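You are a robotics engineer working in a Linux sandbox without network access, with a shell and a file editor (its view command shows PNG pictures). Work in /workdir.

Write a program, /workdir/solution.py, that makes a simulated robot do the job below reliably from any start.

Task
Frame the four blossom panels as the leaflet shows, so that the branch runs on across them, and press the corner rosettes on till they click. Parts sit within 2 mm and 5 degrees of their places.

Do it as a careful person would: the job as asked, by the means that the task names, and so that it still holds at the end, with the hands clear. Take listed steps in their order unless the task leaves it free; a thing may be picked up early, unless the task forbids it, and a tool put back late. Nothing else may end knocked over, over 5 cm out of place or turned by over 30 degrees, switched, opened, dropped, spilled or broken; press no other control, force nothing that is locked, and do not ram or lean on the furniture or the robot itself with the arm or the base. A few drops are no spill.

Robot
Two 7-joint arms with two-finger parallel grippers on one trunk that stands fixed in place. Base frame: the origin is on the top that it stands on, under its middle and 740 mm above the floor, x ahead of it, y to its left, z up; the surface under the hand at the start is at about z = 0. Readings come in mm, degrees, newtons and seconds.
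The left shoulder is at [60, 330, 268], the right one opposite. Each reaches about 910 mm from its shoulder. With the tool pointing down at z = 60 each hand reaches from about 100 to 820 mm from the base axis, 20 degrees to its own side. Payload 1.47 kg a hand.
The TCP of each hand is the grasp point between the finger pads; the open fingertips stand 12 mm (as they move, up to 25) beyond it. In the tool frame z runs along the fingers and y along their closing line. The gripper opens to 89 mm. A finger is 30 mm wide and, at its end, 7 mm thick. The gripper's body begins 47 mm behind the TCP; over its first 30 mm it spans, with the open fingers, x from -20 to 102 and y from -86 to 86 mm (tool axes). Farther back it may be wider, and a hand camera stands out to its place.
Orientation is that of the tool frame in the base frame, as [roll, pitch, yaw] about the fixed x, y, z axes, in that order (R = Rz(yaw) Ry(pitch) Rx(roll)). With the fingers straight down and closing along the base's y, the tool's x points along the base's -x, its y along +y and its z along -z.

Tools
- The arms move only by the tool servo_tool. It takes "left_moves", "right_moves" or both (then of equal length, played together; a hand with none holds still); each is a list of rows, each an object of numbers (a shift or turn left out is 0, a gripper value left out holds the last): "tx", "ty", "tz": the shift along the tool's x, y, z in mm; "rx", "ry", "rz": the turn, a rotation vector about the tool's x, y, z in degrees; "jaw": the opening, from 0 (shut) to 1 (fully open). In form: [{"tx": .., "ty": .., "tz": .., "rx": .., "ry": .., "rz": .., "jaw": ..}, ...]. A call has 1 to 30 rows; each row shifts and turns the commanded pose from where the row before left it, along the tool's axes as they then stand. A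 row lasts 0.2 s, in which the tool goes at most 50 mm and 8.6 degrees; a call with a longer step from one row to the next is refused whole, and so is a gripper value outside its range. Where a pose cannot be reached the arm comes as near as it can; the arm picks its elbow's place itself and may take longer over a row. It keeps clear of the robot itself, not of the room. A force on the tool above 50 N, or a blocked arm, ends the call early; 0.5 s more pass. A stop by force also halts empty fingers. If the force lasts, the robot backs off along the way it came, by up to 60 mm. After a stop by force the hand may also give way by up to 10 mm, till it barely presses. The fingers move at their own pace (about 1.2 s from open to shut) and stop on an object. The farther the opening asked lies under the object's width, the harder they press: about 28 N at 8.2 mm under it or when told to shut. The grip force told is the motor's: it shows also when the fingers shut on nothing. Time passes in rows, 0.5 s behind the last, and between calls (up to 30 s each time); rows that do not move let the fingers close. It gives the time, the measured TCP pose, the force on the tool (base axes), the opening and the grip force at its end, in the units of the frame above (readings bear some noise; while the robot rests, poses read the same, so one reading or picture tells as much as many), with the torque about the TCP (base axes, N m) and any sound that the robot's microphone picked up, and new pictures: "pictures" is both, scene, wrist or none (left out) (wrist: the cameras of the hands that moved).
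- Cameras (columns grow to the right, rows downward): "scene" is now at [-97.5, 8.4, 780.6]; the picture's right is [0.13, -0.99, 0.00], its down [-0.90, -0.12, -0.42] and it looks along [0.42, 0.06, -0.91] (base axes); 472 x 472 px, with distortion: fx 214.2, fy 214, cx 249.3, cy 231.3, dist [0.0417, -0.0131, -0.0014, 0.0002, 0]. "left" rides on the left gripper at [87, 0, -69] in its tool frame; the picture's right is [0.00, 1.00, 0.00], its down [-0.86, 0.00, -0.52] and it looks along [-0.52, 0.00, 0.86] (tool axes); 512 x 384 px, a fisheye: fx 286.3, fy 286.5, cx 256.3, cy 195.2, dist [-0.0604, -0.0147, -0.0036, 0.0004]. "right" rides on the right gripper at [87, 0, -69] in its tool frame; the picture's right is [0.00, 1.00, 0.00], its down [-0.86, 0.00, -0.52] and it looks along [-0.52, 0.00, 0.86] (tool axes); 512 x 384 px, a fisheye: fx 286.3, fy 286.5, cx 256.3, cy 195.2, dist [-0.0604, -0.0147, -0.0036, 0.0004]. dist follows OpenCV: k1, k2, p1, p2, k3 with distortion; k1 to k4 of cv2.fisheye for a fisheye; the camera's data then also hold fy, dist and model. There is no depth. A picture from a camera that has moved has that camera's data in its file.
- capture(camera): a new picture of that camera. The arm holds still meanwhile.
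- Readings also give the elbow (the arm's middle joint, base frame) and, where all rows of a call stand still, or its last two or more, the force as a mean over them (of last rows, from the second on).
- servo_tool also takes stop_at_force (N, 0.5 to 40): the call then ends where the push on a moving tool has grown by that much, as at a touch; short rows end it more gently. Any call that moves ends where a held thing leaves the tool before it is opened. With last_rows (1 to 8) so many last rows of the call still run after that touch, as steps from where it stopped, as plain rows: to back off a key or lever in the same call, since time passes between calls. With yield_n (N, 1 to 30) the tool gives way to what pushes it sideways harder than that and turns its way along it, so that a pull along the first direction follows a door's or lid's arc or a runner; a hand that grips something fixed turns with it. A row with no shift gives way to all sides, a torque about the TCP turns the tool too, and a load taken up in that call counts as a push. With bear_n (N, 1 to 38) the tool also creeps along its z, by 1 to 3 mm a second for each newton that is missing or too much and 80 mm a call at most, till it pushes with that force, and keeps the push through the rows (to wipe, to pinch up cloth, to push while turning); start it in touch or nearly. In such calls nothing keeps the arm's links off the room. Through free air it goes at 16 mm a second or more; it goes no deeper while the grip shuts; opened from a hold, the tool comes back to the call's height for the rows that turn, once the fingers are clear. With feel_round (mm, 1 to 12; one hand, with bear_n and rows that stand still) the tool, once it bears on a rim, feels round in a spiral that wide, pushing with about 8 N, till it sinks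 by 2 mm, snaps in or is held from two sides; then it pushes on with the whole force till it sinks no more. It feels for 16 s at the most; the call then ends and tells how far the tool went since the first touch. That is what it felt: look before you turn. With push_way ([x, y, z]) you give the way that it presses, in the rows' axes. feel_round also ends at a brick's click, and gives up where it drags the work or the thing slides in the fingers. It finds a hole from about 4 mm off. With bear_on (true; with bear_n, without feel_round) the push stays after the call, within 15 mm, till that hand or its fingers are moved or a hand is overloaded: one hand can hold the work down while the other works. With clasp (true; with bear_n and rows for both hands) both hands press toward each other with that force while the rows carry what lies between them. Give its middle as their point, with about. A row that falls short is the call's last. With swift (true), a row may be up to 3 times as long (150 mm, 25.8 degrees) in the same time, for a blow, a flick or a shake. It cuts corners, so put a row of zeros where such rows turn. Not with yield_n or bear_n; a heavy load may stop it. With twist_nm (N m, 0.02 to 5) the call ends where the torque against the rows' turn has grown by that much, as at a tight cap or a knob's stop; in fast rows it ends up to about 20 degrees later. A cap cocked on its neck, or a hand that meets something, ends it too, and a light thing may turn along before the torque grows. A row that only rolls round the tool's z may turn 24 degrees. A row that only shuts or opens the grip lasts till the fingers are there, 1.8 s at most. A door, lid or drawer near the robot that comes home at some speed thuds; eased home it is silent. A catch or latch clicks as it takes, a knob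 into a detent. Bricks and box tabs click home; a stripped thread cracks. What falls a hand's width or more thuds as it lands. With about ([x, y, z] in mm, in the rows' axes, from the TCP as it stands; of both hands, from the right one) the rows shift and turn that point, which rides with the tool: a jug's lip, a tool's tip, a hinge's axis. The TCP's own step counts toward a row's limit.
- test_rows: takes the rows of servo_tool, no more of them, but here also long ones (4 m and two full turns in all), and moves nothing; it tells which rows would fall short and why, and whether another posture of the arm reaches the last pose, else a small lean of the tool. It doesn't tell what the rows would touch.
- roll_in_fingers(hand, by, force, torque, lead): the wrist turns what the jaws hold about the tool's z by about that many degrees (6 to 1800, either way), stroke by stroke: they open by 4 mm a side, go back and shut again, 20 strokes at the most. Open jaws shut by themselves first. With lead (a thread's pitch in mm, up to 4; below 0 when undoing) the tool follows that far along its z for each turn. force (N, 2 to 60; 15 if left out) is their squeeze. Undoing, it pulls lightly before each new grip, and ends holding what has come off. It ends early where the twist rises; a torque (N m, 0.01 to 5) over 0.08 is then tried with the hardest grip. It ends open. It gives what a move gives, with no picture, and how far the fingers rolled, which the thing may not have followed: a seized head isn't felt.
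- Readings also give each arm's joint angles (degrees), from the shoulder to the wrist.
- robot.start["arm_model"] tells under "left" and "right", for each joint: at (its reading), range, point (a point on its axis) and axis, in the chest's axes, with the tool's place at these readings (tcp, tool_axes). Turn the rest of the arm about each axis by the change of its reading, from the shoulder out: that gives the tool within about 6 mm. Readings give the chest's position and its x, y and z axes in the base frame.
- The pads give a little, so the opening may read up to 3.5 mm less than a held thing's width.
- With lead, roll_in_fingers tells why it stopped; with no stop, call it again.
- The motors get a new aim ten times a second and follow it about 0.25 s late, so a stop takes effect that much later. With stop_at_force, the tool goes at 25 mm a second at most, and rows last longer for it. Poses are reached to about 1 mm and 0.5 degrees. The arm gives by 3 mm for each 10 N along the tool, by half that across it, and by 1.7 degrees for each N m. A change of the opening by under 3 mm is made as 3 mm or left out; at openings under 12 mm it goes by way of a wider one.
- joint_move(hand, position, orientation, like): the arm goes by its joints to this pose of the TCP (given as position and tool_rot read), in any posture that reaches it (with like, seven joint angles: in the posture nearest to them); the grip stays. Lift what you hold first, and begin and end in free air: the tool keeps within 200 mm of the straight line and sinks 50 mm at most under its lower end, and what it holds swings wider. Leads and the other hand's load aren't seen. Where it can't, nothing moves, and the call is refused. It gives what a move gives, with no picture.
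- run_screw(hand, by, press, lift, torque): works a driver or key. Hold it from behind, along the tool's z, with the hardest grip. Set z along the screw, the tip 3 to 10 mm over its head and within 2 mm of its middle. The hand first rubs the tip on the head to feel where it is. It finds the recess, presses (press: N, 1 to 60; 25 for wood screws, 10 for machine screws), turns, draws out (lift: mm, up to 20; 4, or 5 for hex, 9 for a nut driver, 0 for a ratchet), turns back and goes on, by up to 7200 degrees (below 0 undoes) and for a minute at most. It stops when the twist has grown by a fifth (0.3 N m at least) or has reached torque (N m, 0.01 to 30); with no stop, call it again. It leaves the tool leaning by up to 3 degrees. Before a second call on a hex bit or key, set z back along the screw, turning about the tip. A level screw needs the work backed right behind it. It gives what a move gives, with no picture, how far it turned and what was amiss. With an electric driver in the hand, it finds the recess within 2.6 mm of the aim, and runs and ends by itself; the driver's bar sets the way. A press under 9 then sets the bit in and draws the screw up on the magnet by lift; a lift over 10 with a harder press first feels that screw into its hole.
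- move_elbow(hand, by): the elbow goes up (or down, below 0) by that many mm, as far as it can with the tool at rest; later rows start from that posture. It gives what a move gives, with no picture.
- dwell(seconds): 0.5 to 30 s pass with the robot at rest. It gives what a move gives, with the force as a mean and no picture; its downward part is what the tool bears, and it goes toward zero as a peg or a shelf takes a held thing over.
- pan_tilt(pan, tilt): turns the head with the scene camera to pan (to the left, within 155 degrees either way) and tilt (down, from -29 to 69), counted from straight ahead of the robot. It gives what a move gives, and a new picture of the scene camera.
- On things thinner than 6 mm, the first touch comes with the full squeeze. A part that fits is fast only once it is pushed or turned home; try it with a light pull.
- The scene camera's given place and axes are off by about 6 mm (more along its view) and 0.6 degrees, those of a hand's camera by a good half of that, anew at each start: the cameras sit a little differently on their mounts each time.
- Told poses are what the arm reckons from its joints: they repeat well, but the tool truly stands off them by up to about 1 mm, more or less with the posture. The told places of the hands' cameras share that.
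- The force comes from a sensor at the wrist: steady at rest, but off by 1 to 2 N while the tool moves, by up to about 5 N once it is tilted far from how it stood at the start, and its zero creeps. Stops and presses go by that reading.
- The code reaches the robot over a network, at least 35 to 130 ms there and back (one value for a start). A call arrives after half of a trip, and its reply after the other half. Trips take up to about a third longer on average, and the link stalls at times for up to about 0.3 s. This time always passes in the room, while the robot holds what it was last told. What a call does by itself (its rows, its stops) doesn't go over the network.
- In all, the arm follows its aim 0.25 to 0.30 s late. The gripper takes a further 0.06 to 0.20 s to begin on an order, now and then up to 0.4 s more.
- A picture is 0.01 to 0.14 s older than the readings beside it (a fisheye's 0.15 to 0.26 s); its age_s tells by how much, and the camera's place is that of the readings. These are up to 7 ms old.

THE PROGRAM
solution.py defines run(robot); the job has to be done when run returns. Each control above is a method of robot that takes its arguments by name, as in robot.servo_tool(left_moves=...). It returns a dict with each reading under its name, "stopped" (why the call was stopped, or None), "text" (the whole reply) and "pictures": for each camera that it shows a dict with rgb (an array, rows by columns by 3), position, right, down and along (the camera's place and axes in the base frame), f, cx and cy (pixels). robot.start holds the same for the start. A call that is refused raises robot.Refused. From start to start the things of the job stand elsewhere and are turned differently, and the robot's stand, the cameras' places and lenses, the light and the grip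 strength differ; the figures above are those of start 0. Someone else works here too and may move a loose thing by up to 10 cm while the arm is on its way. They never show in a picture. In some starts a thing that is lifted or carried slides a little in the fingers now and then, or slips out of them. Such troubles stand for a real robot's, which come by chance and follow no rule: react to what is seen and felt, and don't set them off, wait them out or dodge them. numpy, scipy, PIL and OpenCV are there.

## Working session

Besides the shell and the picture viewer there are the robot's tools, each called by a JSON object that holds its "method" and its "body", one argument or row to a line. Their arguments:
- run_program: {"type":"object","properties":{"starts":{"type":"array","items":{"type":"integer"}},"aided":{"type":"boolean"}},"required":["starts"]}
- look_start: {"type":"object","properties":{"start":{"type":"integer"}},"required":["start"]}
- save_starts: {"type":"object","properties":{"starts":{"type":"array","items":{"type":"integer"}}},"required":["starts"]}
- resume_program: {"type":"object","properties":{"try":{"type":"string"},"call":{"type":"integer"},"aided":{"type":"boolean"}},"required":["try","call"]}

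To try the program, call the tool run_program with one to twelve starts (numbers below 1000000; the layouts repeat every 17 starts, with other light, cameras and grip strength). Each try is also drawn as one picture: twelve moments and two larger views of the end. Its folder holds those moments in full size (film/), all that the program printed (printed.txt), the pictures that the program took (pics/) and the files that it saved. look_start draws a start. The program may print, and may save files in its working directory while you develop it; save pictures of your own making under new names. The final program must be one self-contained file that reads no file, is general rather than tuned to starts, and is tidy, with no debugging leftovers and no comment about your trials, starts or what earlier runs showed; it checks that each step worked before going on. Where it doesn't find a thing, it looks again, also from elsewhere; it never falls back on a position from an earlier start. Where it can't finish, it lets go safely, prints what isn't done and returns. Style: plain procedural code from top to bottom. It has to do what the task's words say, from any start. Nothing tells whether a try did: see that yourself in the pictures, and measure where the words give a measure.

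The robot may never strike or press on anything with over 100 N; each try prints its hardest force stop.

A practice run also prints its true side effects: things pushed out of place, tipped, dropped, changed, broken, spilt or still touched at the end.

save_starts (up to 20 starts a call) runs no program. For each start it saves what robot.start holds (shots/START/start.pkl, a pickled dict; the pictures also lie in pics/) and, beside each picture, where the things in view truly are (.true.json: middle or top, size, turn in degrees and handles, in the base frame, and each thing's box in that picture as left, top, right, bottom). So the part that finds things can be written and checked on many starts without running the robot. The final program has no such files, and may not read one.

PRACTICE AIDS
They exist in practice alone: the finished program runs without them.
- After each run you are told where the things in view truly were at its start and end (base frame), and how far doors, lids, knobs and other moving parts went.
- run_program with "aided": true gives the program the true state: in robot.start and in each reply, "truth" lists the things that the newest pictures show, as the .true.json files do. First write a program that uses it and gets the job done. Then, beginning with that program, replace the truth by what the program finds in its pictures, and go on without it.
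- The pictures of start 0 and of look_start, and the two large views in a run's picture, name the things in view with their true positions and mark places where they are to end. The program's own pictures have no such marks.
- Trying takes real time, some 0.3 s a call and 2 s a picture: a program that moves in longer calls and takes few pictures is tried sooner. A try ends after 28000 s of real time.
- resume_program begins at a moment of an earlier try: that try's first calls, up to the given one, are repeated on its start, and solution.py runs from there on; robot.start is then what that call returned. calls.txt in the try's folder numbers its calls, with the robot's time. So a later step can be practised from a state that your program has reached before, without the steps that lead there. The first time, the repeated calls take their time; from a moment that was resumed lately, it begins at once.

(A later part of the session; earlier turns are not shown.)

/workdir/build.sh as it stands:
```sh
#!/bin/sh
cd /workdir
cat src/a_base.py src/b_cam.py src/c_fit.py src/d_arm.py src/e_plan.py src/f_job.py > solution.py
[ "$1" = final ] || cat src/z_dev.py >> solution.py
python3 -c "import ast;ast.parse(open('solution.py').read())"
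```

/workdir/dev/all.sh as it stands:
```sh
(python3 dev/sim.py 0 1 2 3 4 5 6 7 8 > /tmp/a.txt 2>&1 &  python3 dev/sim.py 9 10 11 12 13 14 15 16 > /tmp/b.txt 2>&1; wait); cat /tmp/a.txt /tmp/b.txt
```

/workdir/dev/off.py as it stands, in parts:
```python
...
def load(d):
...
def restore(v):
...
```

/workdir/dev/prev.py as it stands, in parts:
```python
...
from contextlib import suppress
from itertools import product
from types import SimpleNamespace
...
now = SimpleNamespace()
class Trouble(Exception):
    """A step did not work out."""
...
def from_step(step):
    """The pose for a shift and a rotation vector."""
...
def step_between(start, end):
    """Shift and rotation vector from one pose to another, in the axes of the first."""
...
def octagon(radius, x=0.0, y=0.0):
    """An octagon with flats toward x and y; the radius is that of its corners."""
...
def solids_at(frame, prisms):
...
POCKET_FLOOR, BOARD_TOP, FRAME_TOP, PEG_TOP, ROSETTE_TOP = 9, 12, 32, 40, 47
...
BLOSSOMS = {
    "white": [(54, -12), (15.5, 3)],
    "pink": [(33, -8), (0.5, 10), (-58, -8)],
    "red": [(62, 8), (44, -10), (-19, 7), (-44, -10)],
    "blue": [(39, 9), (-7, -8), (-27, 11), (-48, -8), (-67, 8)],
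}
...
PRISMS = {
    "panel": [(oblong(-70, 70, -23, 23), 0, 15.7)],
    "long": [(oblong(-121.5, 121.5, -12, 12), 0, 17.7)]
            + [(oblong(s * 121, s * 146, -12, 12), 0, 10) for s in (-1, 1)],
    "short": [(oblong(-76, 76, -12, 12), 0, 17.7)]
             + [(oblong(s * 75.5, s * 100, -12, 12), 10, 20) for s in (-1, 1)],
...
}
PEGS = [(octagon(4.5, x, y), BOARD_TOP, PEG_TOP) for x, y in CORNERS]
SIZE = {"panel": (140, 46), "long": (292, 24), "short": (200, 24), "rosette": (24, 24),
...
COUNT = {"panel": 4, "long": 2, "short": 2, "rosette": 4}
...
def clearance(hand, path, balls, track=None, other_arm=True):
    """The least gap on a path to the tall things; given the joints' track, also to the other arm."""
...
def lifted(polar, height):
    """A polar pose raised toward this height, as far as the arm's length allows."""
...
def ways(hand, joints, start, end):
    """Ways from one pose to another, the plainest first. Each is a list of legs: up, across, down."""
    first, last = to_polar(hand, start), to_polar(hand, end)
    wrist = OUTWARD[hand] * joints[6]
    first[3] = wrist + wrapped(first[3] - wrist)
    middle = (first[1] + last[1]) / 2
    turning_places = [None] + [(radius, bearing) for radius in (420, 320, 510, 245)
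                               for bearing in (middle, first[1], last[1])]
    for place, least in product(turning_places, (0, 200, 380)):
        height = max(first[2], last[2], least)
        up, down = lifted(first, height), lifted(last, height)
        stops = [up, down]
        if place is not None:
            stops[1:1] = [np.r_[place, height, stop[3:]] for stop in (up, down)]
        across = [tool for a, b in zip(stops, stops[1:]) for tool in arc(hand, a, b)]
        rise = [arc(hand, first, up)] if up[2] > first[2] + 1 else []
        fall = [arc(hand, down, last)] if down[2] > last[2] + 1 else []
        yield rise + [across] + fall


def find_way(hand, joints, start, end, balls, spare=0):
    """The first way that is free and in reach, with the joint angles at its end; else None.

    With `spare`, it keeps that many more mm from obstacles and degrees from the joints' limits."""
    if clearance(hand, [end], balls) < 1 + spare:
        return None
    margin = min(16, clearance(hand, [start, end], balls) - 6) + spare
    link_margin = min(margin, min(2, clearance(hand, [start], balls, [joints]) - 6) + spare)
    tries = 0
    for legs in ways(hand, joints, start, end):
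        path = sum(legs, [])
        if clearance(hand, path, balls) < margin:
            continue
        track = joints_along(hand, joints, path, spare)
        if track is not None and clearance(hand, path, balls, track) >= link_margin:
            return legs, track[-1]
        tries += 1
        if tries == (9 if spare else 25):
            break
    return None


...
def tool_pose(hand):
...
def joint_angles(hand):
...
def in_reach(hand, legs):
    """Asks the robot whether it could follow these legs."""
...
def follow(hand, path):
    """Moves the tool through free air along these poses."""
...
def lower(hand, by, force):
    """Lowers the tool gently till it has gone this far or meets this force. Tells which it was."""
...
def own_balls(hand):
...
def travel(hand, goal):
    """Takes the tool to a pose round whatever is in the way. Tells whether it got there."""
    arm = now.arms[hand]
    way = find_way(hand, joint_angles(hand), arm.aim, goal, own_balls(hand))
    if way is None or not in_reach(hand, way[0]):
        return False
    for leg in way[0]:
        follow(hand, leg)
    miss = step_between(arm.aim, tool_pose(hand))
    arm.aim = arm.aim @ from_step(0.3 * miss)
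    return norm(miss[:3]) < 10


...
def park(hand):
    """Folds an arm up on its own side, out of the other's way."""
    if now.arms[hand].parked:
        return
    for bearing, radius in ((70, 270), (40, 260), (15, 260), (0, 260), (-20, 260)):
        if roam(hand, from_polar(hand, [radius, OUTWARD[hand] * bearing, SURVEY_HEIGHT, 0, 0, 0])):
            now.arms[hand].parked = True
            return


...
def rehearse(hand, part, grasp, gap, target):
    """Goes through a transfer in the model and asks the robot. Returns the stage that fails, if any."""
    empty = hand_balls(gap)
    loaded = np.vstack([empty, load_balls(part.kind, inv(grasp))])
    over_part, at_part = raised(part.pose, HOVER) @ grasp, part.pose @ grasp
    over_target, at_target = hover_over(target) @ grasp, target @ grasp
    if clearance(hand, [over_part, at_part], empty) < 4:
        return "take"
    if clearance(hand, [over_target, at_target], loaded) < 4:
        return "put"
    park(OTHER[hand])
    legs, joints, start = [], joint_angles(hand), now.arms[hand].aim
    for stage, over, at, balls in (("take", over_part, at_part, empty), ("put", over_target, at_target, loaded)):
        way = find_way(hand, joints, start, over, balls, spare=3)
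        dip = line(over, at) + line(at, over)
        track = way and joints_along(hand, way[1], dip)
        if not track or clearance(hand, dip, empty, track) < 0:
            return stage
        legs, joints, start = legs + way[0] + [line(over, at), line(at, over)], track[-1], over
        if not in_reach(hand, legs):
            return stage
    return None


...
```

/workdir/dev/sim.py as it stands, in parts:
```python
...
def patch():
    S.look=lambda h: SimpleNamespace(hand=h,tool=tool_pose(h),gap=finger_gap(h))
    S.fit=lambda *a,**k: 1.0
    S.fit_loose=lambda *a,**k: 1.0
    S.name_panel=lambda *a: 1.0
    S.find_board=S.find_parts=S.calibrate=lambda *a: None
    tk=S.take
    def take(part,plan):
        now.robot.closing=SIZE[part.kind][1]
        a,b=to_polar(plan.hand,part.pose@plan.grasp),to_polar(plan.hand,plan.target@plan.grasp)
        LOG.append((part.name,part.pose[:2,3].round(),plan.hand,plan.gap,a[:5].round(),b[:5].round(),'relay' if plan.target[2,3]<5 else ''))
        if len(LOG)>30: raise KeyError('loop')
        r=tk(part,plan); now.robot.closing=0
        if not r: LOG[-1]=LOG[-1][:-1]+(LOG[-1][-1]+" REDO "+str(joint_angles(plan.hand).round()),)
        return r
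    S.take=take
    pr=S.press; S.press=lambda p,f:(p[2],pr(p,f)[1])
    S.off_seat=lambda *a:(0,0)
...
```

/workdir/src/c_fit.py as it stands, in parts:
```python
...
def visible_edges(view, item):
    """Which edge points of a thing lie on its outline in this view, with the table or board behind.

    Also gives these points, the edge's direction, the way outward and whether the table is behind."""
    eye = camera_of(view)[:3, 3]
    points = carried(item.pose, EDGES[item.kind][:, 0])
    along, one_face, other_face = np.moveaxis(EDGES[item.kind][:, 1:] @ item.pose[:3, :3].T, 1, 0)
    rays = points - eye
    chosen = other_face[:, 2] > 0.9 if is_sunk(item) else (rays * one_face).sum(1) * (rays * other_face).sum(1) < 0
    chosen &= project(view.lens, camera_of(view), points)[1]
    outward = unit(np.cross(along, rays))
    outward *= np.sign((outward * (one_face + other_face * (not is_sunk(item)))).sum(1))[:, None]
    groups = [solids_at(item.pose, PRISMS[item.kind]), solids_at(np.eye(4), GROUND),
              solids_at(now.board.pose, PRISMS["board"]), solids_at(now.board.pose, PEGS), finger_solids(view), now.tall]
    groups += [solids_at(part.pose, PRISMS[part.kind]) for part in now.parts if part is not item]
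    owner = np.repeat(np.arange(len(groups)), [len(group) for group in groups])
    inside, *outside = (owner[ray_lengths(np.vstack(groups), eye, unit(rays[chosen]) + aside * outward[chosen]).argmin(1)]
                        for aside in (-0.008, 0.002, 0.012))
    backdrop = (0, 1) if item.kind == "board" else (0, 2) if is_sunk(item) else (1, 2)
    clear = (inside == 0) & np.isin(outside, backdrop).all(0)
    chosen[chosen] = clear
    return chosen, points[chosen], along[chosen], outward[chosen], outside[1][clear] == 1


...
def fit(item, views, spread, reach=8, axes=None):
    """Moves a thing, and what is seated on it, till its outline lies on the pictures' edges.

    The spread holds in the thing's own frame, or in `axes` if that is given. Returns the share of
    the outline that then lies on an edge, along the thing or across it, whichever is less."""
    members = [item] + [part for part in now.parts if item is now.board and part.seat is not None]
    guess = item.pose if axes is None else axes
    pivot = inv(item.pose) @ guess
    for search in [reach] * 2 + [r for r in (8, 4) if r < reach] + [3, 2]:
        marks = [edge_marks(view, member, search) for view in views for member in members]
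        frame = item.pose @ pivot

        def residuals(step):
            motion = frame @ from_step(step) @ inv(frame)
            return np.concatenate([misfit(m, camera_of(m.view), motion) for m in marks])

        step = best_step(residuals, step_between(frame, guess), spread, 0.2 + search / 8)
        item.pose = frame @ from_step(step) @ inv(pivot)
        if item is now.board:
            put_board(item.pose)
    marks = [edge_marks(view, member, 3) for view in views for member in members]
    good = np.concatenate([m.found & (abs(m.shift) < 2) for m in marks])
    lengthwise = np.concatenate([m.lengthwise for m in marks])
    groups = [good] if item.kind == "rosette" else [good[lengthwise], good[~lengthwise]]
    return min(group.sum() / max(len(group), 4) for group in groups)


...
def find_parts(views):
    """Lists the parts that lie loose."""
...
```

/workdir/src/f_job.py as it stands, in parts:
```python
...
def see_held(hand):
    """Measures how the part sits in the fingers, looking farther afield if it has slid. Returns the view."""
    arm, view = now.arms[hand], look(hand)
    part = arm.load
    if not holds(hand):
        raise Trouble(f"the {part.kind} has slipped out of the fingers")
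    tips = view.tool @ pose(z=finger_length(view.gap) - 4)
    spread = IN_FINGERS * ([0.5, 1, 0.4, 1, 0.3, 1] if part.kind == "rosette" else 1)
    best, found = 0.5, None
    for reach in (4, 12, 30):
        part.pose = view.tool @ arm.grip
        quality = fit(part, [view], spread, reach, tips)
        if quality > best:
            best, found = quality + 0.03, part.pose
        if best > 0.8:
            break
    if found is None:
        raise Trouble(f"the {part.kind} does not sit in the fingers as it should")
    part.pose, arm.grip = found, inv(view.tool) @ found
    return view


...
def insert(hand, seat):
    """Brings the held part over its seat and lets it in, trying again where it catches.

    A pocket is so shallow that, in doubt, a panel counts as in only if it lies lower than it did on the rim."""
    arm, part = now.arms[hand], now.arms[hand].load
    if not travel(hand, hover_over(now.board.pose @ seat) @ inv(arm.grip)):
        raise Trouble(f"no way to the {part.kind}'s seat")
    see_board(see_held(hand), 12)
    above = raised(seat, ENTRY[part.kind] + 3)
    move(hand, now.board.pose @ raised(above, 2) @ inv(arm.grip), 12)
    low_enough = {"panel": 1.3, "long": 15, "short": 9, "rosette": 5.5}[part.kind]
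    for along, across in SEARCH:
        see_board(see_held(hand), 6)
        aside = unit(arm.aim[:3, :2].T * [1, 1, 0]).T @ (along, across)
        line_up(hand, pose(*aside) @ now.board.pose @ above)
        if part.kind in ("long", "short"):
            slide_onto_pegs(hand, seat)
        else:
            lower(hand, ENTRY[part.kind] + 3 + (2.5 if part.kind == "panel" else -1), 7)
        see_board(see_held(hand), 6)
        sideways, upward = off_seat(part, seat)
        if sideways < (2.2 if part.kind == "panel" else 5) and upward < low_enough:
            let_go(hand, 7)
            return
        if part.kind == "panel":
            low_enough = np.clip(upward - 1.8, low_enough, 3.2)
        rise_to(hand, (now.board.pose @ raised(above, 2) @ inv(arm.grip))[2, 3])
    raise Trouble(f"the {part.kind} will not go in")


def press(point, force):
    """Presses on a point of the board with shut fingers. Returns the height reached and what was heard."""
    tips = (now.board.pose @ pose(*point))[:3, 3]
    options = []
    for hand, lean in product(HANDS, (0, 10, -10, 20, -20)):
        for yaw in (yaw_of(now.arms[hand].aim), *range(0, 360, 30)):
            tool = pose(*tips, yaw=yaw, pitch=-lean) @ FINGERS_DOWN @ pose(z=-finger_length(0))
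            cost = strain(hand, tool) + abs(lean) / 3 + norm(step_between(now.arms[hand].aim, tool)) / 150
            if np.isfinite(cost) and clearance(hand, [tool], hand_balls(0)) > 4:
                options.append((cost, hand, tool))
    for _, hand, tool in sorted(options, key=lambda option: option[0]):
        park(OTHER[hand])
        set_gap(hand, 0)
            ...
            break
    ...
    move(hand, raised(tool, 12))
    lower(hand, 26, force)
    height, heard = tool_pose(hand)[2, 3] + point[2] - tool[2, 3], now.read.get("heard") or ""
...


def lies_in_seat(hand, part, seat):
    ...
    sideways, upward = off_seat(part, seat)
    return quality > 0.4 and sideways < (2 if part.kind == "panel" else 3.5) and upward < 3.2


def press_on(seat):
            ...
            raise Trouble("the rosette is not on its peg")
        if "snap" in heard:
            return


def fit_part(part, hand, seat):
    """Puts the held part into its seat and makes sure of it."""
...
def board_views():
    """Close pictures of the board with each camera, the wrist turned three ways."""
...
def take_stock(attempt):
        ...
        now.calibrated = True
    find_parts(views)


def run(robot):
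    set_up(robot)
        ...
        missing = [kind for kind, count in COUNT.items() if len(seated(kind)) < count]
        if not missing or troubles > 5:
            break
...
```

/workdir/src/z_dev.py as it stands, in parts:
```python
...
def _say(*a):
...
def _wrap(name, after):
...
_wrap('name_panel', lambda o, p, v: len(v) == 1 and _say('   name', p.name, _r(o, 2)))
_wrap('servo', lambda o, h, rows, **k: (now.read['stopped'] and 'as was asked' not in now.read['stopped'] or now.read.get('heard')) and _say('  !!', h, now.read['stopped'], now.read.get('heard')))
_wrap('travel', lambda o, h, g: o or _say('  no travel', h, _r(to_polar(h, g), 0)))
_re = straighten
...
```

```bash
cd /workdir && cp solution.py dev/prev.py && python3 - <<'E'
import re
def sub(f,a,b):
    s=open(f).read(); assert s.count(a)==1,(f,a,s.count(a)); open(f,'w').write(s.replace(a,b))
sub('src/c_fit.py','''    groups += [solids_at(part.pose, PRISMS[part.kind]) for part in now.parts if part is not item]
''','''    groups += [solids_at(part.pose, PRISMS[part.kind]) for part in now.parts if part is not item]
    groups += [solids_at(part.pose, PETALS[part.name]) for part in now.parts if part.name in PETALS]
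''')
sub('src/a_base.py','''PEGS = [''','''PETALS = {name: [(octagon(12.5, *middle), 15, 18.5) for middle in middles] for name, middles in BLOSSOMS.items()}
PEGS = [''')
sub('src/c_fit.py','''groups = [good] if item.kind == "rosette" else''','''groups = [good] if item.kind in ("rosette", "board") else''')
sub('src/d_arm.py','''    for place, least in product(turning_places, (0, 200, 380)):
        height = max(first[2], last[2], least)
        up, down = lifted(first, height), lifted(last, height)
        stops = [up, down]
        if place is not None:
            stops[1:1] = [np.r_[place, height, stop[3:]] for stop in (up, down)]
''','''    top = max(first[2], last[2])
    for place, height in product(turning_places, dict.fromkeys((top, 0, max(top, 200), max(top, 380)))):
        up, down = lifted(first, height), lifted(last, height)
        stops = [up, down]
        if place is not None:
            stops[1:1] = [np.r_[place, max(height, stop[2]), stop[3:]] for stop in (up, down)]
''')
sub('src/d_arm.py','''def find_way(hand, joints, start, end, balls, spare=0):
    """The first way that is free and in reach, with the joint angles at its end; else None.

    With `spare`, it keeps that many more mm from obstacles and degrees from the joints' limits."""
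    if clearance(hand, [end], balls) < 1 + spare:
        return None
''','''def free_ways(hand, joints, start, end, balls, spare=0):
    """The ways that are free and in reach by the model, each with the joint angles at its end.

    With `spare`, they keep that many more mm from obstacles and degrees from the joints' limits."""
    if clearance(hand, [end], balls) < 1 + spare:
        return
''')
sub('src/d_arm.py','''            return legs, track[-1]
        tries += 1
        if tries == (9 if spare else 25):
            break
    return None
''','''            yield legs, track[-1]
        tries += 1
        if tries == (10 if spare else 30):
            return
''')
sub('src/d_arm.py','''    way = find_way(hand, joint_angles(hand), arm.aim, goal, own_balls(hand))
    if way is None or not in_reach(hand, way[0]):
        return False
    for leg in way[0]:
        follow(hand, leg)
    miss = step_between(arm.aim, tool_pose(hand))
    arm.aim = arm.aim @ from_step(0.3 * miss)
    return norm(miss[:3]) < 10
''','''    for legs, _ in islice(free_ways(hand, joint_angles(hand), arm.aim, goal, own_balls(hand)), 8):
        if in_reach(hand, legs):
            for leg in legs:
                follow(hand, leg)
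            miss = step_between(arm.aim, tool_pose(hand))
            arm.aim = arm.aim @ from_step(0.3 * miss)
            return norm(miss[:3]) < 10
    return False
''')
sub('src/d_arm.py','''            now.arms[hand].parked = True
            return
''','''            break
    now.arms[hand].parked = True
''')
sub('src/a_base.py','from itertools import product','from itertools import islice, product')
sub('src/e_plan.py','way = find_way(hand, joints, start, over, balls, spare=3)','way = next(free_ways(hand, joints, start, over, balls, spare=3), None)')
sub('src/f_job.py','''    best, found = 0.5, None
    for reach''','''    best, found = 0.5, None
    part.pose = view.tool @ arm.grip
    if visible_edges(view, part)[0].sum() < 16:
        return view
    for reach''')
sub('src/f_job.py','lower(hand, 26, force)','lower(hand, 43, force)')
sub('src/f_job.py','''        if "snap" in heard:
            return
''','''        if "snap" in heard:
            return
    if height > ROSETTE_TOP + 1.6:
        raise Trouble("the rosette will not click")
''')
sub('src/f_job.py','''    return quality > 0.4 and sideways < (2 if part.kind == "panel" else 3.5) and upward < 3.2''',
'''    return quality > 0.4 and (sideways < 2 and upward < 3.2 if part.kind == "panel" else sideways < 4.5 and upward < 6)''')
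E
./build.sh final; cat dev/ev.py; cat > dev/t.py <<'E'
from off import *
V=load('runs/017_start106')
for i in range(37,53):
    v=V[i]; restore(v); arm=now.arms[v.hand]
    if arm.load is None: continue
    S.look=lambda h:v; S.holds=lambda h:True
    g=arm.grip; see_held(v.hand); print(i,arm.load.name,step_between(V[37].state['grips'][v.hand][0],arm.grip),visible_edges(v,arm.load)[0].sum())
E
python3 dev/t.py
```

```text
# replay in-hand fits along recorded views, carrying the grip on; prints the grip against the one at pick-up
import importlib,sys
from off import *
import prev as P
def both(run,sel=None):
    V=load(glob.glob('runs/%s*'%run)[0]); P.now=now; G={}; last=None
    for i,v in enumerate(V):
        if v.state['grips'][v.hand][1] is None: last=None; continue
        if last is None: last=v.state['grips'][v.hand][0]; G={P:last,S:last}; n=0
        n+=1
        if sel and i not in sel or n>3: continue
        out='%3d '%i
        for M in (P,S):
            restore(v); a=now.arms[v.hand]; p=a.load; p.pose=v.tool@G[M]
            tips = v.tool @ pose(z=finger_length(v.gap) - 4)
            q=M.fit(p,[v],IN_FINGERS,10,tips); G[M]=inv(v.tool)@p.pose; out+=' | %s q%.2f %s'%(p.name[:4],q,step_between(v.tool@last,p.pose)[[0,1,2,4]].round(1))
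            if n>1:
                level = pose(*now.board.pose[:2, 3], yaw=yaw_of(now.board.pose)); put_board(level)
                q=M.fit(now.board,[v],BOARD_NEARBY,8); out+=' B q%.2f %s'%(q,step_between(level,now.board.pose)[[0,1,2,5]].round(1))
        print(out)
both(sys.argv[1],sys.argv[2:] and eval(sys.argv[2]))
37 red [ 0.    0.01 -0.44 -0.   -0.06  0.17] 44
38 red [-0.28  0.02 -0.51  0.   -0.29  0.2 ] 24
39 red [-0.36  0.11 -0.06  0.05  0.04  0.17] 44
40 red [-0.25  0.1   0.14  0.08 -0.8  -0.02] 44
41 red [-0.24  0.1  -0.02  0.04 -0.7  -0.03] 44
42 red [-0.23  0.1   0.12  0.05 -0.79 -0.06] 44
43 red [-0.26  0.15 -0.08  0.06 -0.65 -0.03] 44
44 red [-0.21  0.08  0.19  0.08 -0.87 -0.1 ] 44
45 red [-0.28  0.15 -0.03  0.04 -0.58 -0.04] 44
46 red [-0.19  0.07  0.21  0.06 -0.79 -0.13] 44
47 red [-0.24  0.1  -0.    0.   -0.58 -0.12] 44
48 red [-0.19  0.09  0.17  0.03 -0.8  -0.11] 44
49 red [-0.23  0.08  0.11 -0.03 -0.68 -0.14] 44
50 red [-0.2   0.05  0.22 -0.03 -0.8  -0.15] 44
51 red [-0.25  0.12  0.13 -0.06 -0.61 -0.15] 44
52 red [-0.22  0.12  0.07 -0.04 -0.7  -0.1 ] 44
```

```bash
cd /workdir && cat > dev/ed.py <<'E'
def sub(f,a,b):
    f='/workdir/src/'+f; s=open(f).read(); assert s.count(a)==1,(f,a[:60],s.count(a)); open(f,'w').write(s.replace(a,b))
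def repl(f,name,new):
    """replace the top-level function `name`"""
    import re
    f='/workdir/src/'+f; s=open(f).read(); m=re.search(r'^def %s\(.*?(?=^\n\n\S|\Z)'%name,s,re.S|re.M); assert m,name
    open(f,'w').write(s[:m.start()]+new.strip('\n')+'\n'+s[m.end():])
E
PYTHONPATH=dev python3 - <<'E'
from ed import *
sub('f_job.py','''    low_enough = {"panel": 1.3, "long": 15, "short": 9, "rosette": 5.5}[part.kind]
''','''    low_enough = {"panel": 1.1, "long": 15, "short": 9, "rosette": 5.5}[part.kind]
    seated_height = (now.board.pose @ seat @ inv(arm.grip))[2, 3]
''')
sub('f_job.py','''        if sideways < (2.2 if''','''        if part.kind == "panel":
            upward = max(upward - 2.2, tool_pose(hand)[2, 3] - seated_height)
        if sideways < (2.2 if''')
sub('f_job.py','np.clip(upward - 1.8, low_enough, 3.2)','np.clip(upward - 2.2, low_enough, 3.2)')
sub('f_job.py','''    find_parts(views)
''','''    find_parts(views)
    if len(now.parts) < sum(COUNT.values()):
        board_views()
''')
sub('f_job.py','troubles > 5','troubles > 3')
sub('z_dev.py','''_wrap('travel',''','''_wrap('set_gap', lambda o, h, g: g == 0 and now.read[h + '_finger_gap'] > 5 and _say('  grip', h))
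_wrap('travel',''')
sub('z_dev.py',"_say('  !!', h, now.read['stopped'], now.read.get('heard')))","_say('  !!', h, now.read['stopped'], now.read.get('heard'), now.read[h + '_position'], len(rows)))")
E
./build.sh final && sh dev/all.sh | grep -E "cpu|Error|REDO"; ./build.sh
```

```text
AttributeError: 'types.SimpleNamespace' object has no attribute 'lens'
AttributeError: 'types.SimpleNamespace' object has no attribute 'lens'
```

```bash
cd /workdir && sed -i 's/    S.fit_loose=lambda \*a,\*\*k: 1.0/    S.fit_loose=lambda *a,**k: 1.0; S.visible_edges=lambda *a:(np.ones(30),)/' dev/sim.py && ./build.sh final && sh dev/all.sh | grep -E "cpu|Error|REDO"; ./build.sh
```

```text
0 (10, 6) cpu 4 sim 458 bad 0 
1 (10, 6) cpu 3 sim 479 bad 0 
2 (10, 6) cpu 13 sim 466 bad 0 
3 (10, 6) cpu 2 sim 467 bad 0 
4 (10, 6) cpu 7 sim 479 bad 0 
5 (10, 6) cpu 4 sim 447 bad 0 
6 (10, 6) cpu 2 sim 465 bad 0 
7 (10, 6) cpu 3 sim 483 bad 0 
8 (10, 6) cpu 3 sim 508 bad 0 
9 (9, 6) cpu 3 sim 465 bad 0 
10 (7, 6) cpu 4 sim 433 bad 0 
11 (10, 6) cpu 7 sim 504 bad 0 
     short [139. 351.] left 39 [ 102.   38.   40. -131.  -42.] [404.   5.  40.  55. -42.] relay REDO [ -68.  -26.    0.  169.   13.   78. -168.]
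12 (10, 6) cpu 3 sim 442 bad 0 
13 (10, 6) cpu 2 sim 465 bad 0 
     short [265. 389.] left 39 [237.  15.  36. -11.   0.] [381. -21.  48.  10.   0.]  REDO [-15. -36.   0. 173.  -0.  43. -11.]
14 (7, 6) cpu 4 sim 451 bad 0 
15 (10, 6) cpu 2 sim 443 bad 0 
16 (10, 6) cpu 3 sim 487 bad 0 
```

{"method": "run_program", "body": {
  "starts": [104,107,108,109,110,111,112,113],
  "aided": true
}}

```text
start 104: the program ran to its end; ended at 810 s after 598 calls; force stops 0; side effects: none; picture: runs/018_start104/film.png
truly, at the start (base frame, mm): frame back board middle [341.0, 110.0, 20.0], turned 26.0 degrees; white blossom panel middle [394.0, -420.0, 9.0], turned -143.0 degrees; pink blossom panel middle [253.0, -101.0, 9.0], turned -87.0 degrees; red blossom panel middle [559.0, -193.0, 9.0], turned 75.0 degrees; blue blossom panel middle [349.0, -191.0, 9.0], turned -100.0 degrees; long gilt moulding middle [338.0, 309.0, 10.0], turned 2.0 degrees; short gilt moulding middle [380.0, 416.0, 10.0], turned 0.0 degrees; long gilt moulding middle [409.0, 369.0, 10.0], turned -1.0 degrees; short gilt moulding middle [409.0, 509.0, 10.0], turned -179.0 degrees; corner rosette middle [224.0, -221.0, 8.0], turned 158.0 degrees; corner rosette middle [360.0, -281.0, 8.0], turned -87.0 degrees; corner rosette middle [139.0, -256.0, 8.0], turned 124.0 degrees; corner rosette middle [526.0, -298.0, 8.0], turned 87.0 degrees; leaflet middle [659.0, 88.0, 133.0], turned -92.0 degrees
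truly, at the end (base frame, mm): frame back board middle [341.0, 110.0, 20.0], turned 26.0 degrees; white blossom panel middle [425.0, 150.0, 18.0], turned -154.0 degrees; pink blossom panel middle [369.0, 123.0, 18.0], turned -154.0 degrees; red blossom panel middle [313.0, 95.0, 18.0], turned -154.0 degrees; blue blossom panel middle [256.0, 71.0, 18.0], turned -154.0 degrees; long gilt moulding middle [379.0, 30.0, 22.0], turned 26.0 degrees; short gilt moulding middle [461.0, 168.0, 22.0], turned -64.0 degrees; long gilt moulding middle [303.0, 189.0, 22.0], turned 26.0 degrees; short gilt moulding middle [220.0, 52.0, 22.0], turned 116.0 degrees; corner rosette middle [259.0, -28.0, 40.0], turned -154.0 degrees; corner rosette middle [182.0, 130.0, 40.0], turned -20.0 degrees; corner rosette middle [500.0, 89.0, 40.0], turned 159.0 degrees; corner rosette middle [423.0, 247.0, 40.0], turned 71.0 degrees
Trouble: no way to the rosette
  810 v97 END cpu 54 {'panel': 4, 'long': 2, 'short': 2, 'rosette': 4}

start 107: the program ran to its end; ended at 719 s after 674 calls; force stops 0; side effects: none; picture: runs/018_start107/film.png
truly, at the start (base frame, mm): frame back board middle [365.0, 200.0, 20.0], turned -175.0 degrees; white blossom panel middle [615.0, -208.0, 9.0], turned 96.0 degrees; pink blossom panel middle [285.0, -39.0, 9.0], turned -160.0 degrees; red blossom panel middle [534.0, -98.0, 9.0], turned 94.0 degrees; blue blossom panel middle [487.0, -381.0, 9.0], turned 95.0 degrees; long gilt moulding middle [406.0, 528.0, 10.0], turned -6.0 degrees; short gilt moulding middle [366.0, 425.0, 10.0], turned -2.0 degrees; long gilt moulding middle [356.0, 360.0, 10.0], turned -2.0 degrees; short gilt moulding middle [397.0, 469.0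, 10.0], turned 0.0 degrees; corner rosette middle [203.0, -300.0, 8.0], turned 91.0 degrees; corner rosette middle [340.0, -227.0, 8.0], turned 11.0 degrees; corner rosette middle [207.0, -119.0, 8.0], turned 35.0 degrees; corner rosette middle [229.0, -186.0, 8.0], turned 45.0 degrees; leaflet middle [666.0, 169.0, 133.0], turned -90.0 degrees
truly, at the end (base frame, mm): frame back board middle [366.0, 200.0, 20.0], turned -175.0 degrees; white blossom panel middle [458.0, 208.0, 18.0], turned -175.0 degrees; pink blossom panel middle [396.0, 202.0, 18.0], turned -175.0 degrees; red blossom panel middle [335.0, 196.0, 18.0], turned -175.0 degrees; blue blossom panel middle [273.0, 194.0, 18.0], turned -175.0 degrees; long gilt moulding middle [358.0, 288.0, 22.0], turned 5.0 degrees; short gilt moulding middle [499.0, 212.0, 22.0], turned -85.0 degrees; long gilt moulding middle [374.0, 112.0, 22.0], turned 5.0 degrees; short gilt moulding middle [232.0, 188.0, 22.0], turned -85.0 degrees; corner rosette middle [240.0, 100.0, 40.0], turned 50.0 degrees; corner rosette middle [507.0, 124.0, 40.0], turned 4.0 degrees; corner rosette middle [491.0, 299.0, 40.0], turned 96.0 degrees; corner rosette middle [224.0, 275.0, 40.0], turned 7.0 degrees
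  719 v87 END cpu 33 {'panel': 4, 'long': 2, 'short': 2, 'rosette': 4}

start 108: the program ran to its end; ended at 893 s after 685 calls; force stops 0; side effects: none; picture: runs/018_start108/film.png
truly, at the start (base frame, mm): frame back board middle [396.0, 244.0, 20.0], turned -2.0 degrees; white blossom panel middle [401.0, -122.0, 9.0], turned -32.0 degrees; pink blossom panel middle [562.0, -208.0, 9.0], turned -169.0 degrees; red blossom panel middle [364.0, 62.0, 9.0], turned -128.0 degrees; blue blossom panel middle [149.0, -43.0, 9.0], turned -92.0 degrees; long gilt moulding middle [255.0, 402.0, 10.0], turned 0.0 degrees; short gilt moulding middle [388.0, 517.0, 10.0], turned 0.0 degrees; long gilt moulding middle [267.0, 455.0, 10.0], turned -4.0 degrees; short gilt moulding middle [304.0, 576.0, 10.0], turned -175.0 degrees; corner rosette middle [179.0, 115.0, 8.0], turned 110.0 degrees; corner rosette middle [281.0, -276.0, 8.0], turned 16.0 degrees; corner rosette middle [218.0, -280.0, 8.0], turned -7.0 degrees; corner rosette middle [187.0, -200.0, 8.0], turned 3.0 degrees; leaflet middle [669.0, 219.0, 133.0], turned -91.0 degrees
truly, at the end (base frame, mm): frame back board middle [392.0, 243.0, 20.0], turned -1.0 degrees; white blossom panel middle [299.0, 245.0, 18.0], turned -1.0 degrees; pink blossom panel middle [361.0, 244.0, 18.0], turned -2.0 degrees; red blossom panel middle [423.0, 243.0, 18.0], turned -1.0 degrees; blue blossom panel middle [485.0, 238.0, 18.0], turned -1.0 degrees; long gilt moulding middle [394.0, 332.0, 22.0], turned -1.0 degrees; short gilt moulding middle [526.0, 240.0, 22.0], turned -91.0 degrees; long gilt moulding middle [390.0, 155.0, 22.0], turned -1.0 degrees; short gilt moulding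 middle [257.0, 246.0, 22.0], turned 89.0 degrees; corner rosette middle [256.0, 158.0, 40.0], turned 89.0 degrees; corner rosette middle [260.0, 334.0, 40.0], turned -2.0 degrees; corner rosette middle [528.0, 328.0, 40.0], turned 133.0 degrees; corner rosette middle [524.0, 152.0, 40.0], turned 45.0 degrees
Trouble: the short will not go in
  893 v124 END cpu 45 {'panel': 4, 'long': 2, 'short': 2, 'rosette': 4}

start 109: the program ran to its end; ended at 978 s after 734 calls; force stops 0; side effects: none; picture: runs/018_start109/film.png
truly, at the start (base frame, mm): frame back board middle [236.0, -114.0, 20.0], turned 153.0 degrees; white blossom panel middle [668.0, -325.0, 9.0], turned 80.0 degrees; pink blossom panel middle [253.0, -321.0, 9.0], turned -80.0 degrees; red blossom panel middle [458.0, -376.0, 9.0], turned 76.0 degrees; blue blossom panel middle [190.0, -489.0, 9.0], turned 166.0 degrees; long gilt moulding middle [389.0, 90.0, 10.0], turned -8.0 degrees; short gilt moulding middle [357.0, 235.0, 10.0], turned -2.0 degrees; long gilt moulding middle [388.0, 160.0, 10.0], turned 4.0 degrees; short gilt moulding middle [274.0, 385.0, 10.0], turned -134.0 degrees; corner rosette middle [446.0, -286.0, 8.0], turned 33.0 degrees; corner rosette middle [294.0, -480.0, 8.0], turned 82.0 degrees; corner rosette middle [271.0, -403.0, 8.0], turned -9.0 degrees; corner rosette middle [263.0, -543.0, 8.0], turned -142.0 degrees; leaflet middle [659.0, 16.0, 133.0], turned -90.0 degrees
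truly, at the end (base frame, mm): frame back board middle [236.0, -114.0, 20.0], turned 153.0 degrees; white blossom panel middle [153.0, -72.0, 18.0], turned -27.0 degrees; pink blossom panel middle [209.0, -100.0, 18.0], turned -27.0 degrees; red blossom panel middle [264.0, -128.0, 18.0], turned -27.0 degrees; blue blossom panel middle [318.0, -159.0, 18.0], turned -27.0 degrees; long gilt moulding middle [277.0, -36.0, 22.0], turned -27.0 degrees; short gilt moulding middle [355.0, -176.0, 22.0], turned 63.0 degrees; long gilt moulding middle [196.0, -193.0, 22.0], turned -27.0 degrees; short gilt moulding middle [116.0, -53.0, 22.0], turned 63.0 degrees; corner rosette middle [395.0, -97.0, 40.0], turned 63.0 degrees; corner rosette middle [315.0, -253.0, 40.0], turned 109.0 degrees; corner rosette middle [157.0, 25.0, 40.0], turned 110.0 degrees; corner rosette middle [76.0, -131.0, 40.0], turned -75.0 degrees
Trouble: stopped in row 7 (left hand): the held thing left the tool; the commanded pose is now the measured one
Trouble: the short does not sit in the fingers as it should
  978 v131 END cpu 46 {'panel': 4, 'long': 2, 'short': 2, 'rosette': 4}

start 110: the program ran to its end; ended at 1024 s after 764 calls; force stops 0; side effects: none; picture: runs/018_start110/film.png
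truly, at the start (base frame, mm): frame back board middle [338.0, -43.0, 20.0], turned -88.0 degrees; white blossom panel middle [513.0, -287.0, 9.0], turned 85.0 degrees; pink blossom panel middle [109.0, -14.0, 9.0], turned 158.0 degrees; red blossom panel middle [499.0, -426.0, 9.0], turned -105.0 degrees; blue blossom panel middle [301.0, -265.0, 9.0], turned 102.0 degrees; long gilt moulding middle [286.0, 207.0, 10.0], turned -1.0 degrees; short gilt moulding middle [352.0, 317.0, 10.0], turned 1.0 degrees; long gilt moulding middle [310.0, 260.0, 10.0], turned 179.0 degrees; short gilt moulding middle [325.0, 455.0, 10.0], turned 136.0 degrees; corner rosette middle [392.0, -383.0, 8.0], turned -94.0 degrees; corner rosette middle [189.0, -214.0, 8.0], turned 127.0 degrees; corner rosette middle [485.0, -172.0, 8.0], turned 25.0 degrees; corner rosette middle [233.0, -416.0, 8.0], turned 162.0 degrees; leaflet middle [621.0, 118.0, 133.0], turned -90.0 degrees
truly, at the end (base frame, mm): frame back board middle [338.0, -43.0, 20.0], turned -88.0 degrees; white blossom panel middle [335.0, 50.0, 18.0], turned -88.0 degrees; pink blossom panel middle [337.0, -12.0, 18.0], turned -88.0 degrees; red blossom panel middle [339.0, -74.0, 18.0], turned -88.0 degrees; blue blossom panel middle [339.0, -136.0, 18.0], turned -88.0 degrees; long gilt moulding middle [426.0, -40.0, 22.0], turned 92.0 degrees; short gilt moulding middle [343.0, -177.0, 22.0], turned 2.0 degrees; long gilt moulding middle [250.0, -46.0, 22.0], turned 92.0 degrees; short gilt moulding middle [334.0, 91.0, 22.0], turned -178.0 degrees; corner rosette middle [421.0, 94.0, 40.0], turned 2.0 degrees; corner rosette middle [255.0, -180.0, 40.0], turned 94.0 degrees; corner rosette middle [245.0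, 88.0, 40.0], turned 93.0 degrees; corner rosette middle [431.0, -174.0, 40.0], turned -132.0 degrees
Trouble: stopped in row 4 (left hand): the held thing left the tool; the commanded pose is now the measured one
Trouble: stopped in row 4 (left hand): the held thing left the tool; the commanded pose is now the measured one
Trouble: the fingers met something above the rosette
 1024 v121 END cpu 49 {'panel': 4, 'long': 2, 'short': 2, 'rosette': 4}

start 111: the program ran to its end; ended at 516 s after 342 calls; force stops 0; side effects: none; picture: runs/018_start111/film.png
truly, at the start (base frame, mm): frame back board middle [336.0, 272.0, 20.0], turned 91.0 degrees; white blossom panel middle [551.0, -98.0, 9.0], turned -61.0 degrees; pink blossom panel middle [266.0, -17.0, 9.0], turned 64.0 degrees; red blossom panel middle [509.0, 30.0, 9.0], turned 85.0 degrees; blue blossom panel middle [372.0, -170.0, 9.0], turned -32.0 degrees; long gilt moulding middle [309.0, 457.0, 10.0], turned 2.0 degrees; short gilt moulding middle [306.0, 582.0, 10.0], turned 1.0 degrees; long gilt moulding middle [312.0, 515.0, 10.0], turned 1.0 degrees; short gilt moulding middle [274.0, 703.0, 10.0], turned -134.0 degrees; corner rosette middle [89.0, -96.0, 8.0], turned -76.0 degrees; corner rosette middle [239.0, -124.0, 8.0], turned 40.0 degrees; corner rosette middle [267.0, -181.0, 8.0], turned -14.0 degrees; corner rosette middle [141.0, -190.0, 8.0], turned -42.0 degrees; leaflet middle [612.0, 323.0, 133.0], turned -92.0 degrees
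truly, at the end (base frame, mm): frame back board middle [336.0, 272.0, 20.0], turned 91.0 degrees; white blossom panel middle [551.0, -98.0, 9.0], turned -61.0 degrees; pink blossom panel middle [335.0, 302.0, 18.0], turned -89.0 degrees; red blossom panel middle [337.0, 241.0, 18.0], turned -89.0 degrees; blue blossom panel middle [335.0, 179.0, 18.0], turned -89.0 degrees; long gilt moulding middle [309.0, 457.0, 10.0], turned 2.0 degrees; short gilt moulding middle [306.0, 582.0, 10.0], turned 1.0 degrees; long gilt moulding middle [312.0, 515.0, 10.0], turned 1.0 degrees; short gilt moulding middle [274.0, 703.0, 10.0], turned -134.0 degrees; corner rosette middle [89.0, -96.0, 8.0], turned -76.0 degrees; corner rosette middle [239.0, -124.0, 8.0], turned 40.0 degrees; corner rosette middle [267.0, -181.0, 8.0], turned -14.0 degrees; corner rosette middle [141.0, -190.0, 8.0], turned -42.0 degrees
Trouble: the panel is not where it was
Trouble: the panel is not where it was
Trouble: the panel is not where it was
Trouble: the panel is not where it was
Not done: 1 of 4 panel parts are not in place.
Not done: 2 of 2 long parts are not in place.
Not done: 2 of 2 short parts are not in place.
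Not done: 4 of 4 rosette parts are not in place.
  516 v66 END cpu 33 {'panel': 3, 'long': 0, 'short': 0, 'rosette': 0}

start 112: the program ran to its end; ended at 1044 s after 787 calls; force stops 0; side effects: none; picture: runs/018_start112/film.png
truly, at the start (base frame, mm): frame back board middle [449.0, 140.0, 20.0], turned -140.0 degrees; white blossom panel middle [203.0, -307.0, 9.0], turned -62.0 degrees; pink blossom panel middle [256.0, -100.0, 9.0], turned -42.0 degrees; red blossom panel middle [438.0, -137.0, 9.0], turned -144.0 degrees; blue blossom panel middle [240.0, 326.0, 9.0], turned 162.0 degrees; long gilt moulding middle [557.0, 303.0, 10.0], turned -49.0 degrees; short gilt moulding middle [726.0, 483.0, 10.0], turned 153.0 degrees; long gilt moulding middle [598.0, 355.0, 10.0], turned -42.0 degrees; short gilt moulding middle [647.0, 435.0, 10.0], turned -54.0 degrees; corner rosette middle [195.0, 193.0, 8.0], turned 139.0 degrees; corner rosette middle [193.0, -53.0, 8.0], turned -13.0 degrees; corner rosette middle [139.0, 72.0, 8.0], turned 21.0 degrees; corner rosette middle [432.0, -235.0, 8.0], turned 90.0 degrees; leaflet middle [705.0, 54.0, 133.0], turned -131.0 degrees
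truly, at the end (base frame, mm): frame back board middle [449.0, 140.0, 20.0], turned -139.0 degrees; white blossom panel middle [520.0, 201.0, 18.0], turned -139.0 degrees; pink blossom panel middle [472.0, 160.0, 18.0], turned -140.0 degrees; red blossom panel middle [426.0, 120.0, 18.0], turned -139.0 degrees; blue blossom panel middle [376.0, 82.0, 18.0], turned -139.0 degrees; long gilt moulding middle [391.0, 207.0, 22.0], turned 41.0 degrees; short gilt moulding middle [550.0, 228.0, 22.0], turned 130.0 degrees; long gilt moulding middle [506.0, 74.0, 22.0], turned 40.0 degrees; short gilt moulding middle [347.0, 53.0, 22.0], turned -49.0 degrees; corner rosette middle [493.0, 294.0, 40.0], turned 176.0 degrees; corner rosette middle [290.0, 120.0, 40.0], turned -4.0 degrees; corner rosette middle [608.0, 160.0, 40.0], turned 132.0 degrees; corner rosette middle [404.0, -14.0, 40.0], turned 131.0 degrees
Trouble: the panel will not go in
Trouble: the panel is not where it was
 1044 v150 END cpu 53 {'panel': 4, 'long': 2, 'short': 2, 'rosette': 4}

start 113: the program ran to its end; ended at 764 s after 556 calls; force stops 0; side effects: none; picture: runs/018_start113/film.png
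truly, at the start (base frame, mm): frame back board middle [330.0, -33.0, 20.0], turned -93.0 degrees; white blossom panel middle [472.0, -386.0, 9.0], turned -98.0 degrees; pink blossom panel middle [100.0, -189.0, 9.0], turned 105.0 degrees; red blossom panel middle [381.0, -273.0, 9.0], turned -83.0 degrees; blue blossom panel middle [195.0, -329.0, 9.0], turned -66.0 degrees; long gilt moulding middle [340.0, 150.0, 10.0], turned 0.0 degrees; short gilt moulding middle [343.0, 260.0, 10.0], turned 0.0 degrees; long gilt moulding middle [341.0, 205.0, 10.0], turned 5.0 degrees; short gilt moulding middle [139.0, 351.0, 10.0], turned 87.0 degrees; corner rosette middle [393.0, -490.0, 8.0], turned 53.0 degrees; corner rosette middle [306.0, -396.0, 8.0], turned 119.0 degrees; corner rosette middle [625.0, -423.0, 8.0], turned -172.0 degrees; corner rosette middle [530.0, -289.0, 8.0], turned -41.0 degrees; leaflet middle [610.0, -34.0, 133.0], turned -88.0 degrees
truly, at the end (base frame, mm): frame back board middle [330.0, -33.0, 20.0], turned -93.0 degrees; white blossom panel middle [335.0, 60.0, 18.0], turned -93.0 degrees; pink blossom panel middle [332.0, -2.0, 18.0], turned -93.0 degrees; red blossom panel middle [329.0, -63.0, 18.0], turned -93.0 degrees; blue blossom panel middle [323.0, -125.0, 18.0], turned -92.0 degrees; long gilt moulding middle [242.0, -29.0, 22.0], turned -93.0 degrees; short gilt moulding middle [336.0, 102.0, 22.0], turned -3.0 degrees; long gilt moulding middle [418.0, -37.0, 22.0], turned -93.0 degrees; short gilt moulding middle [139.0, 351.0, 10.0], turned 87.0 degrees; corner rosette middle [393.0, -490.0, 8.0], turned 53.0 degrees; corner rosette middle [306.0, -396.0, 8.0], turned 119.0 degrees; corner rosette middle [625.0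, -423.0, 8.0], turned -172.0 degrees; corner rosette middle [530.0, -289.0, 8.0], turned -41.0 degrees
Trouble: the panel does not sit in the fingers as it should
Trouble: no short found that a hand can take
Trouble: no short found that a hand can take
Trouble: no short found that a hand can take
Not done: 1 of 2 short parts are not in place.
Not done: 4 of 4 rosette parts are not in place.
  764 v104 END cpu 45 {'panel': 4, 'long': 2, 'short': 1, 'rosette': 0}
```

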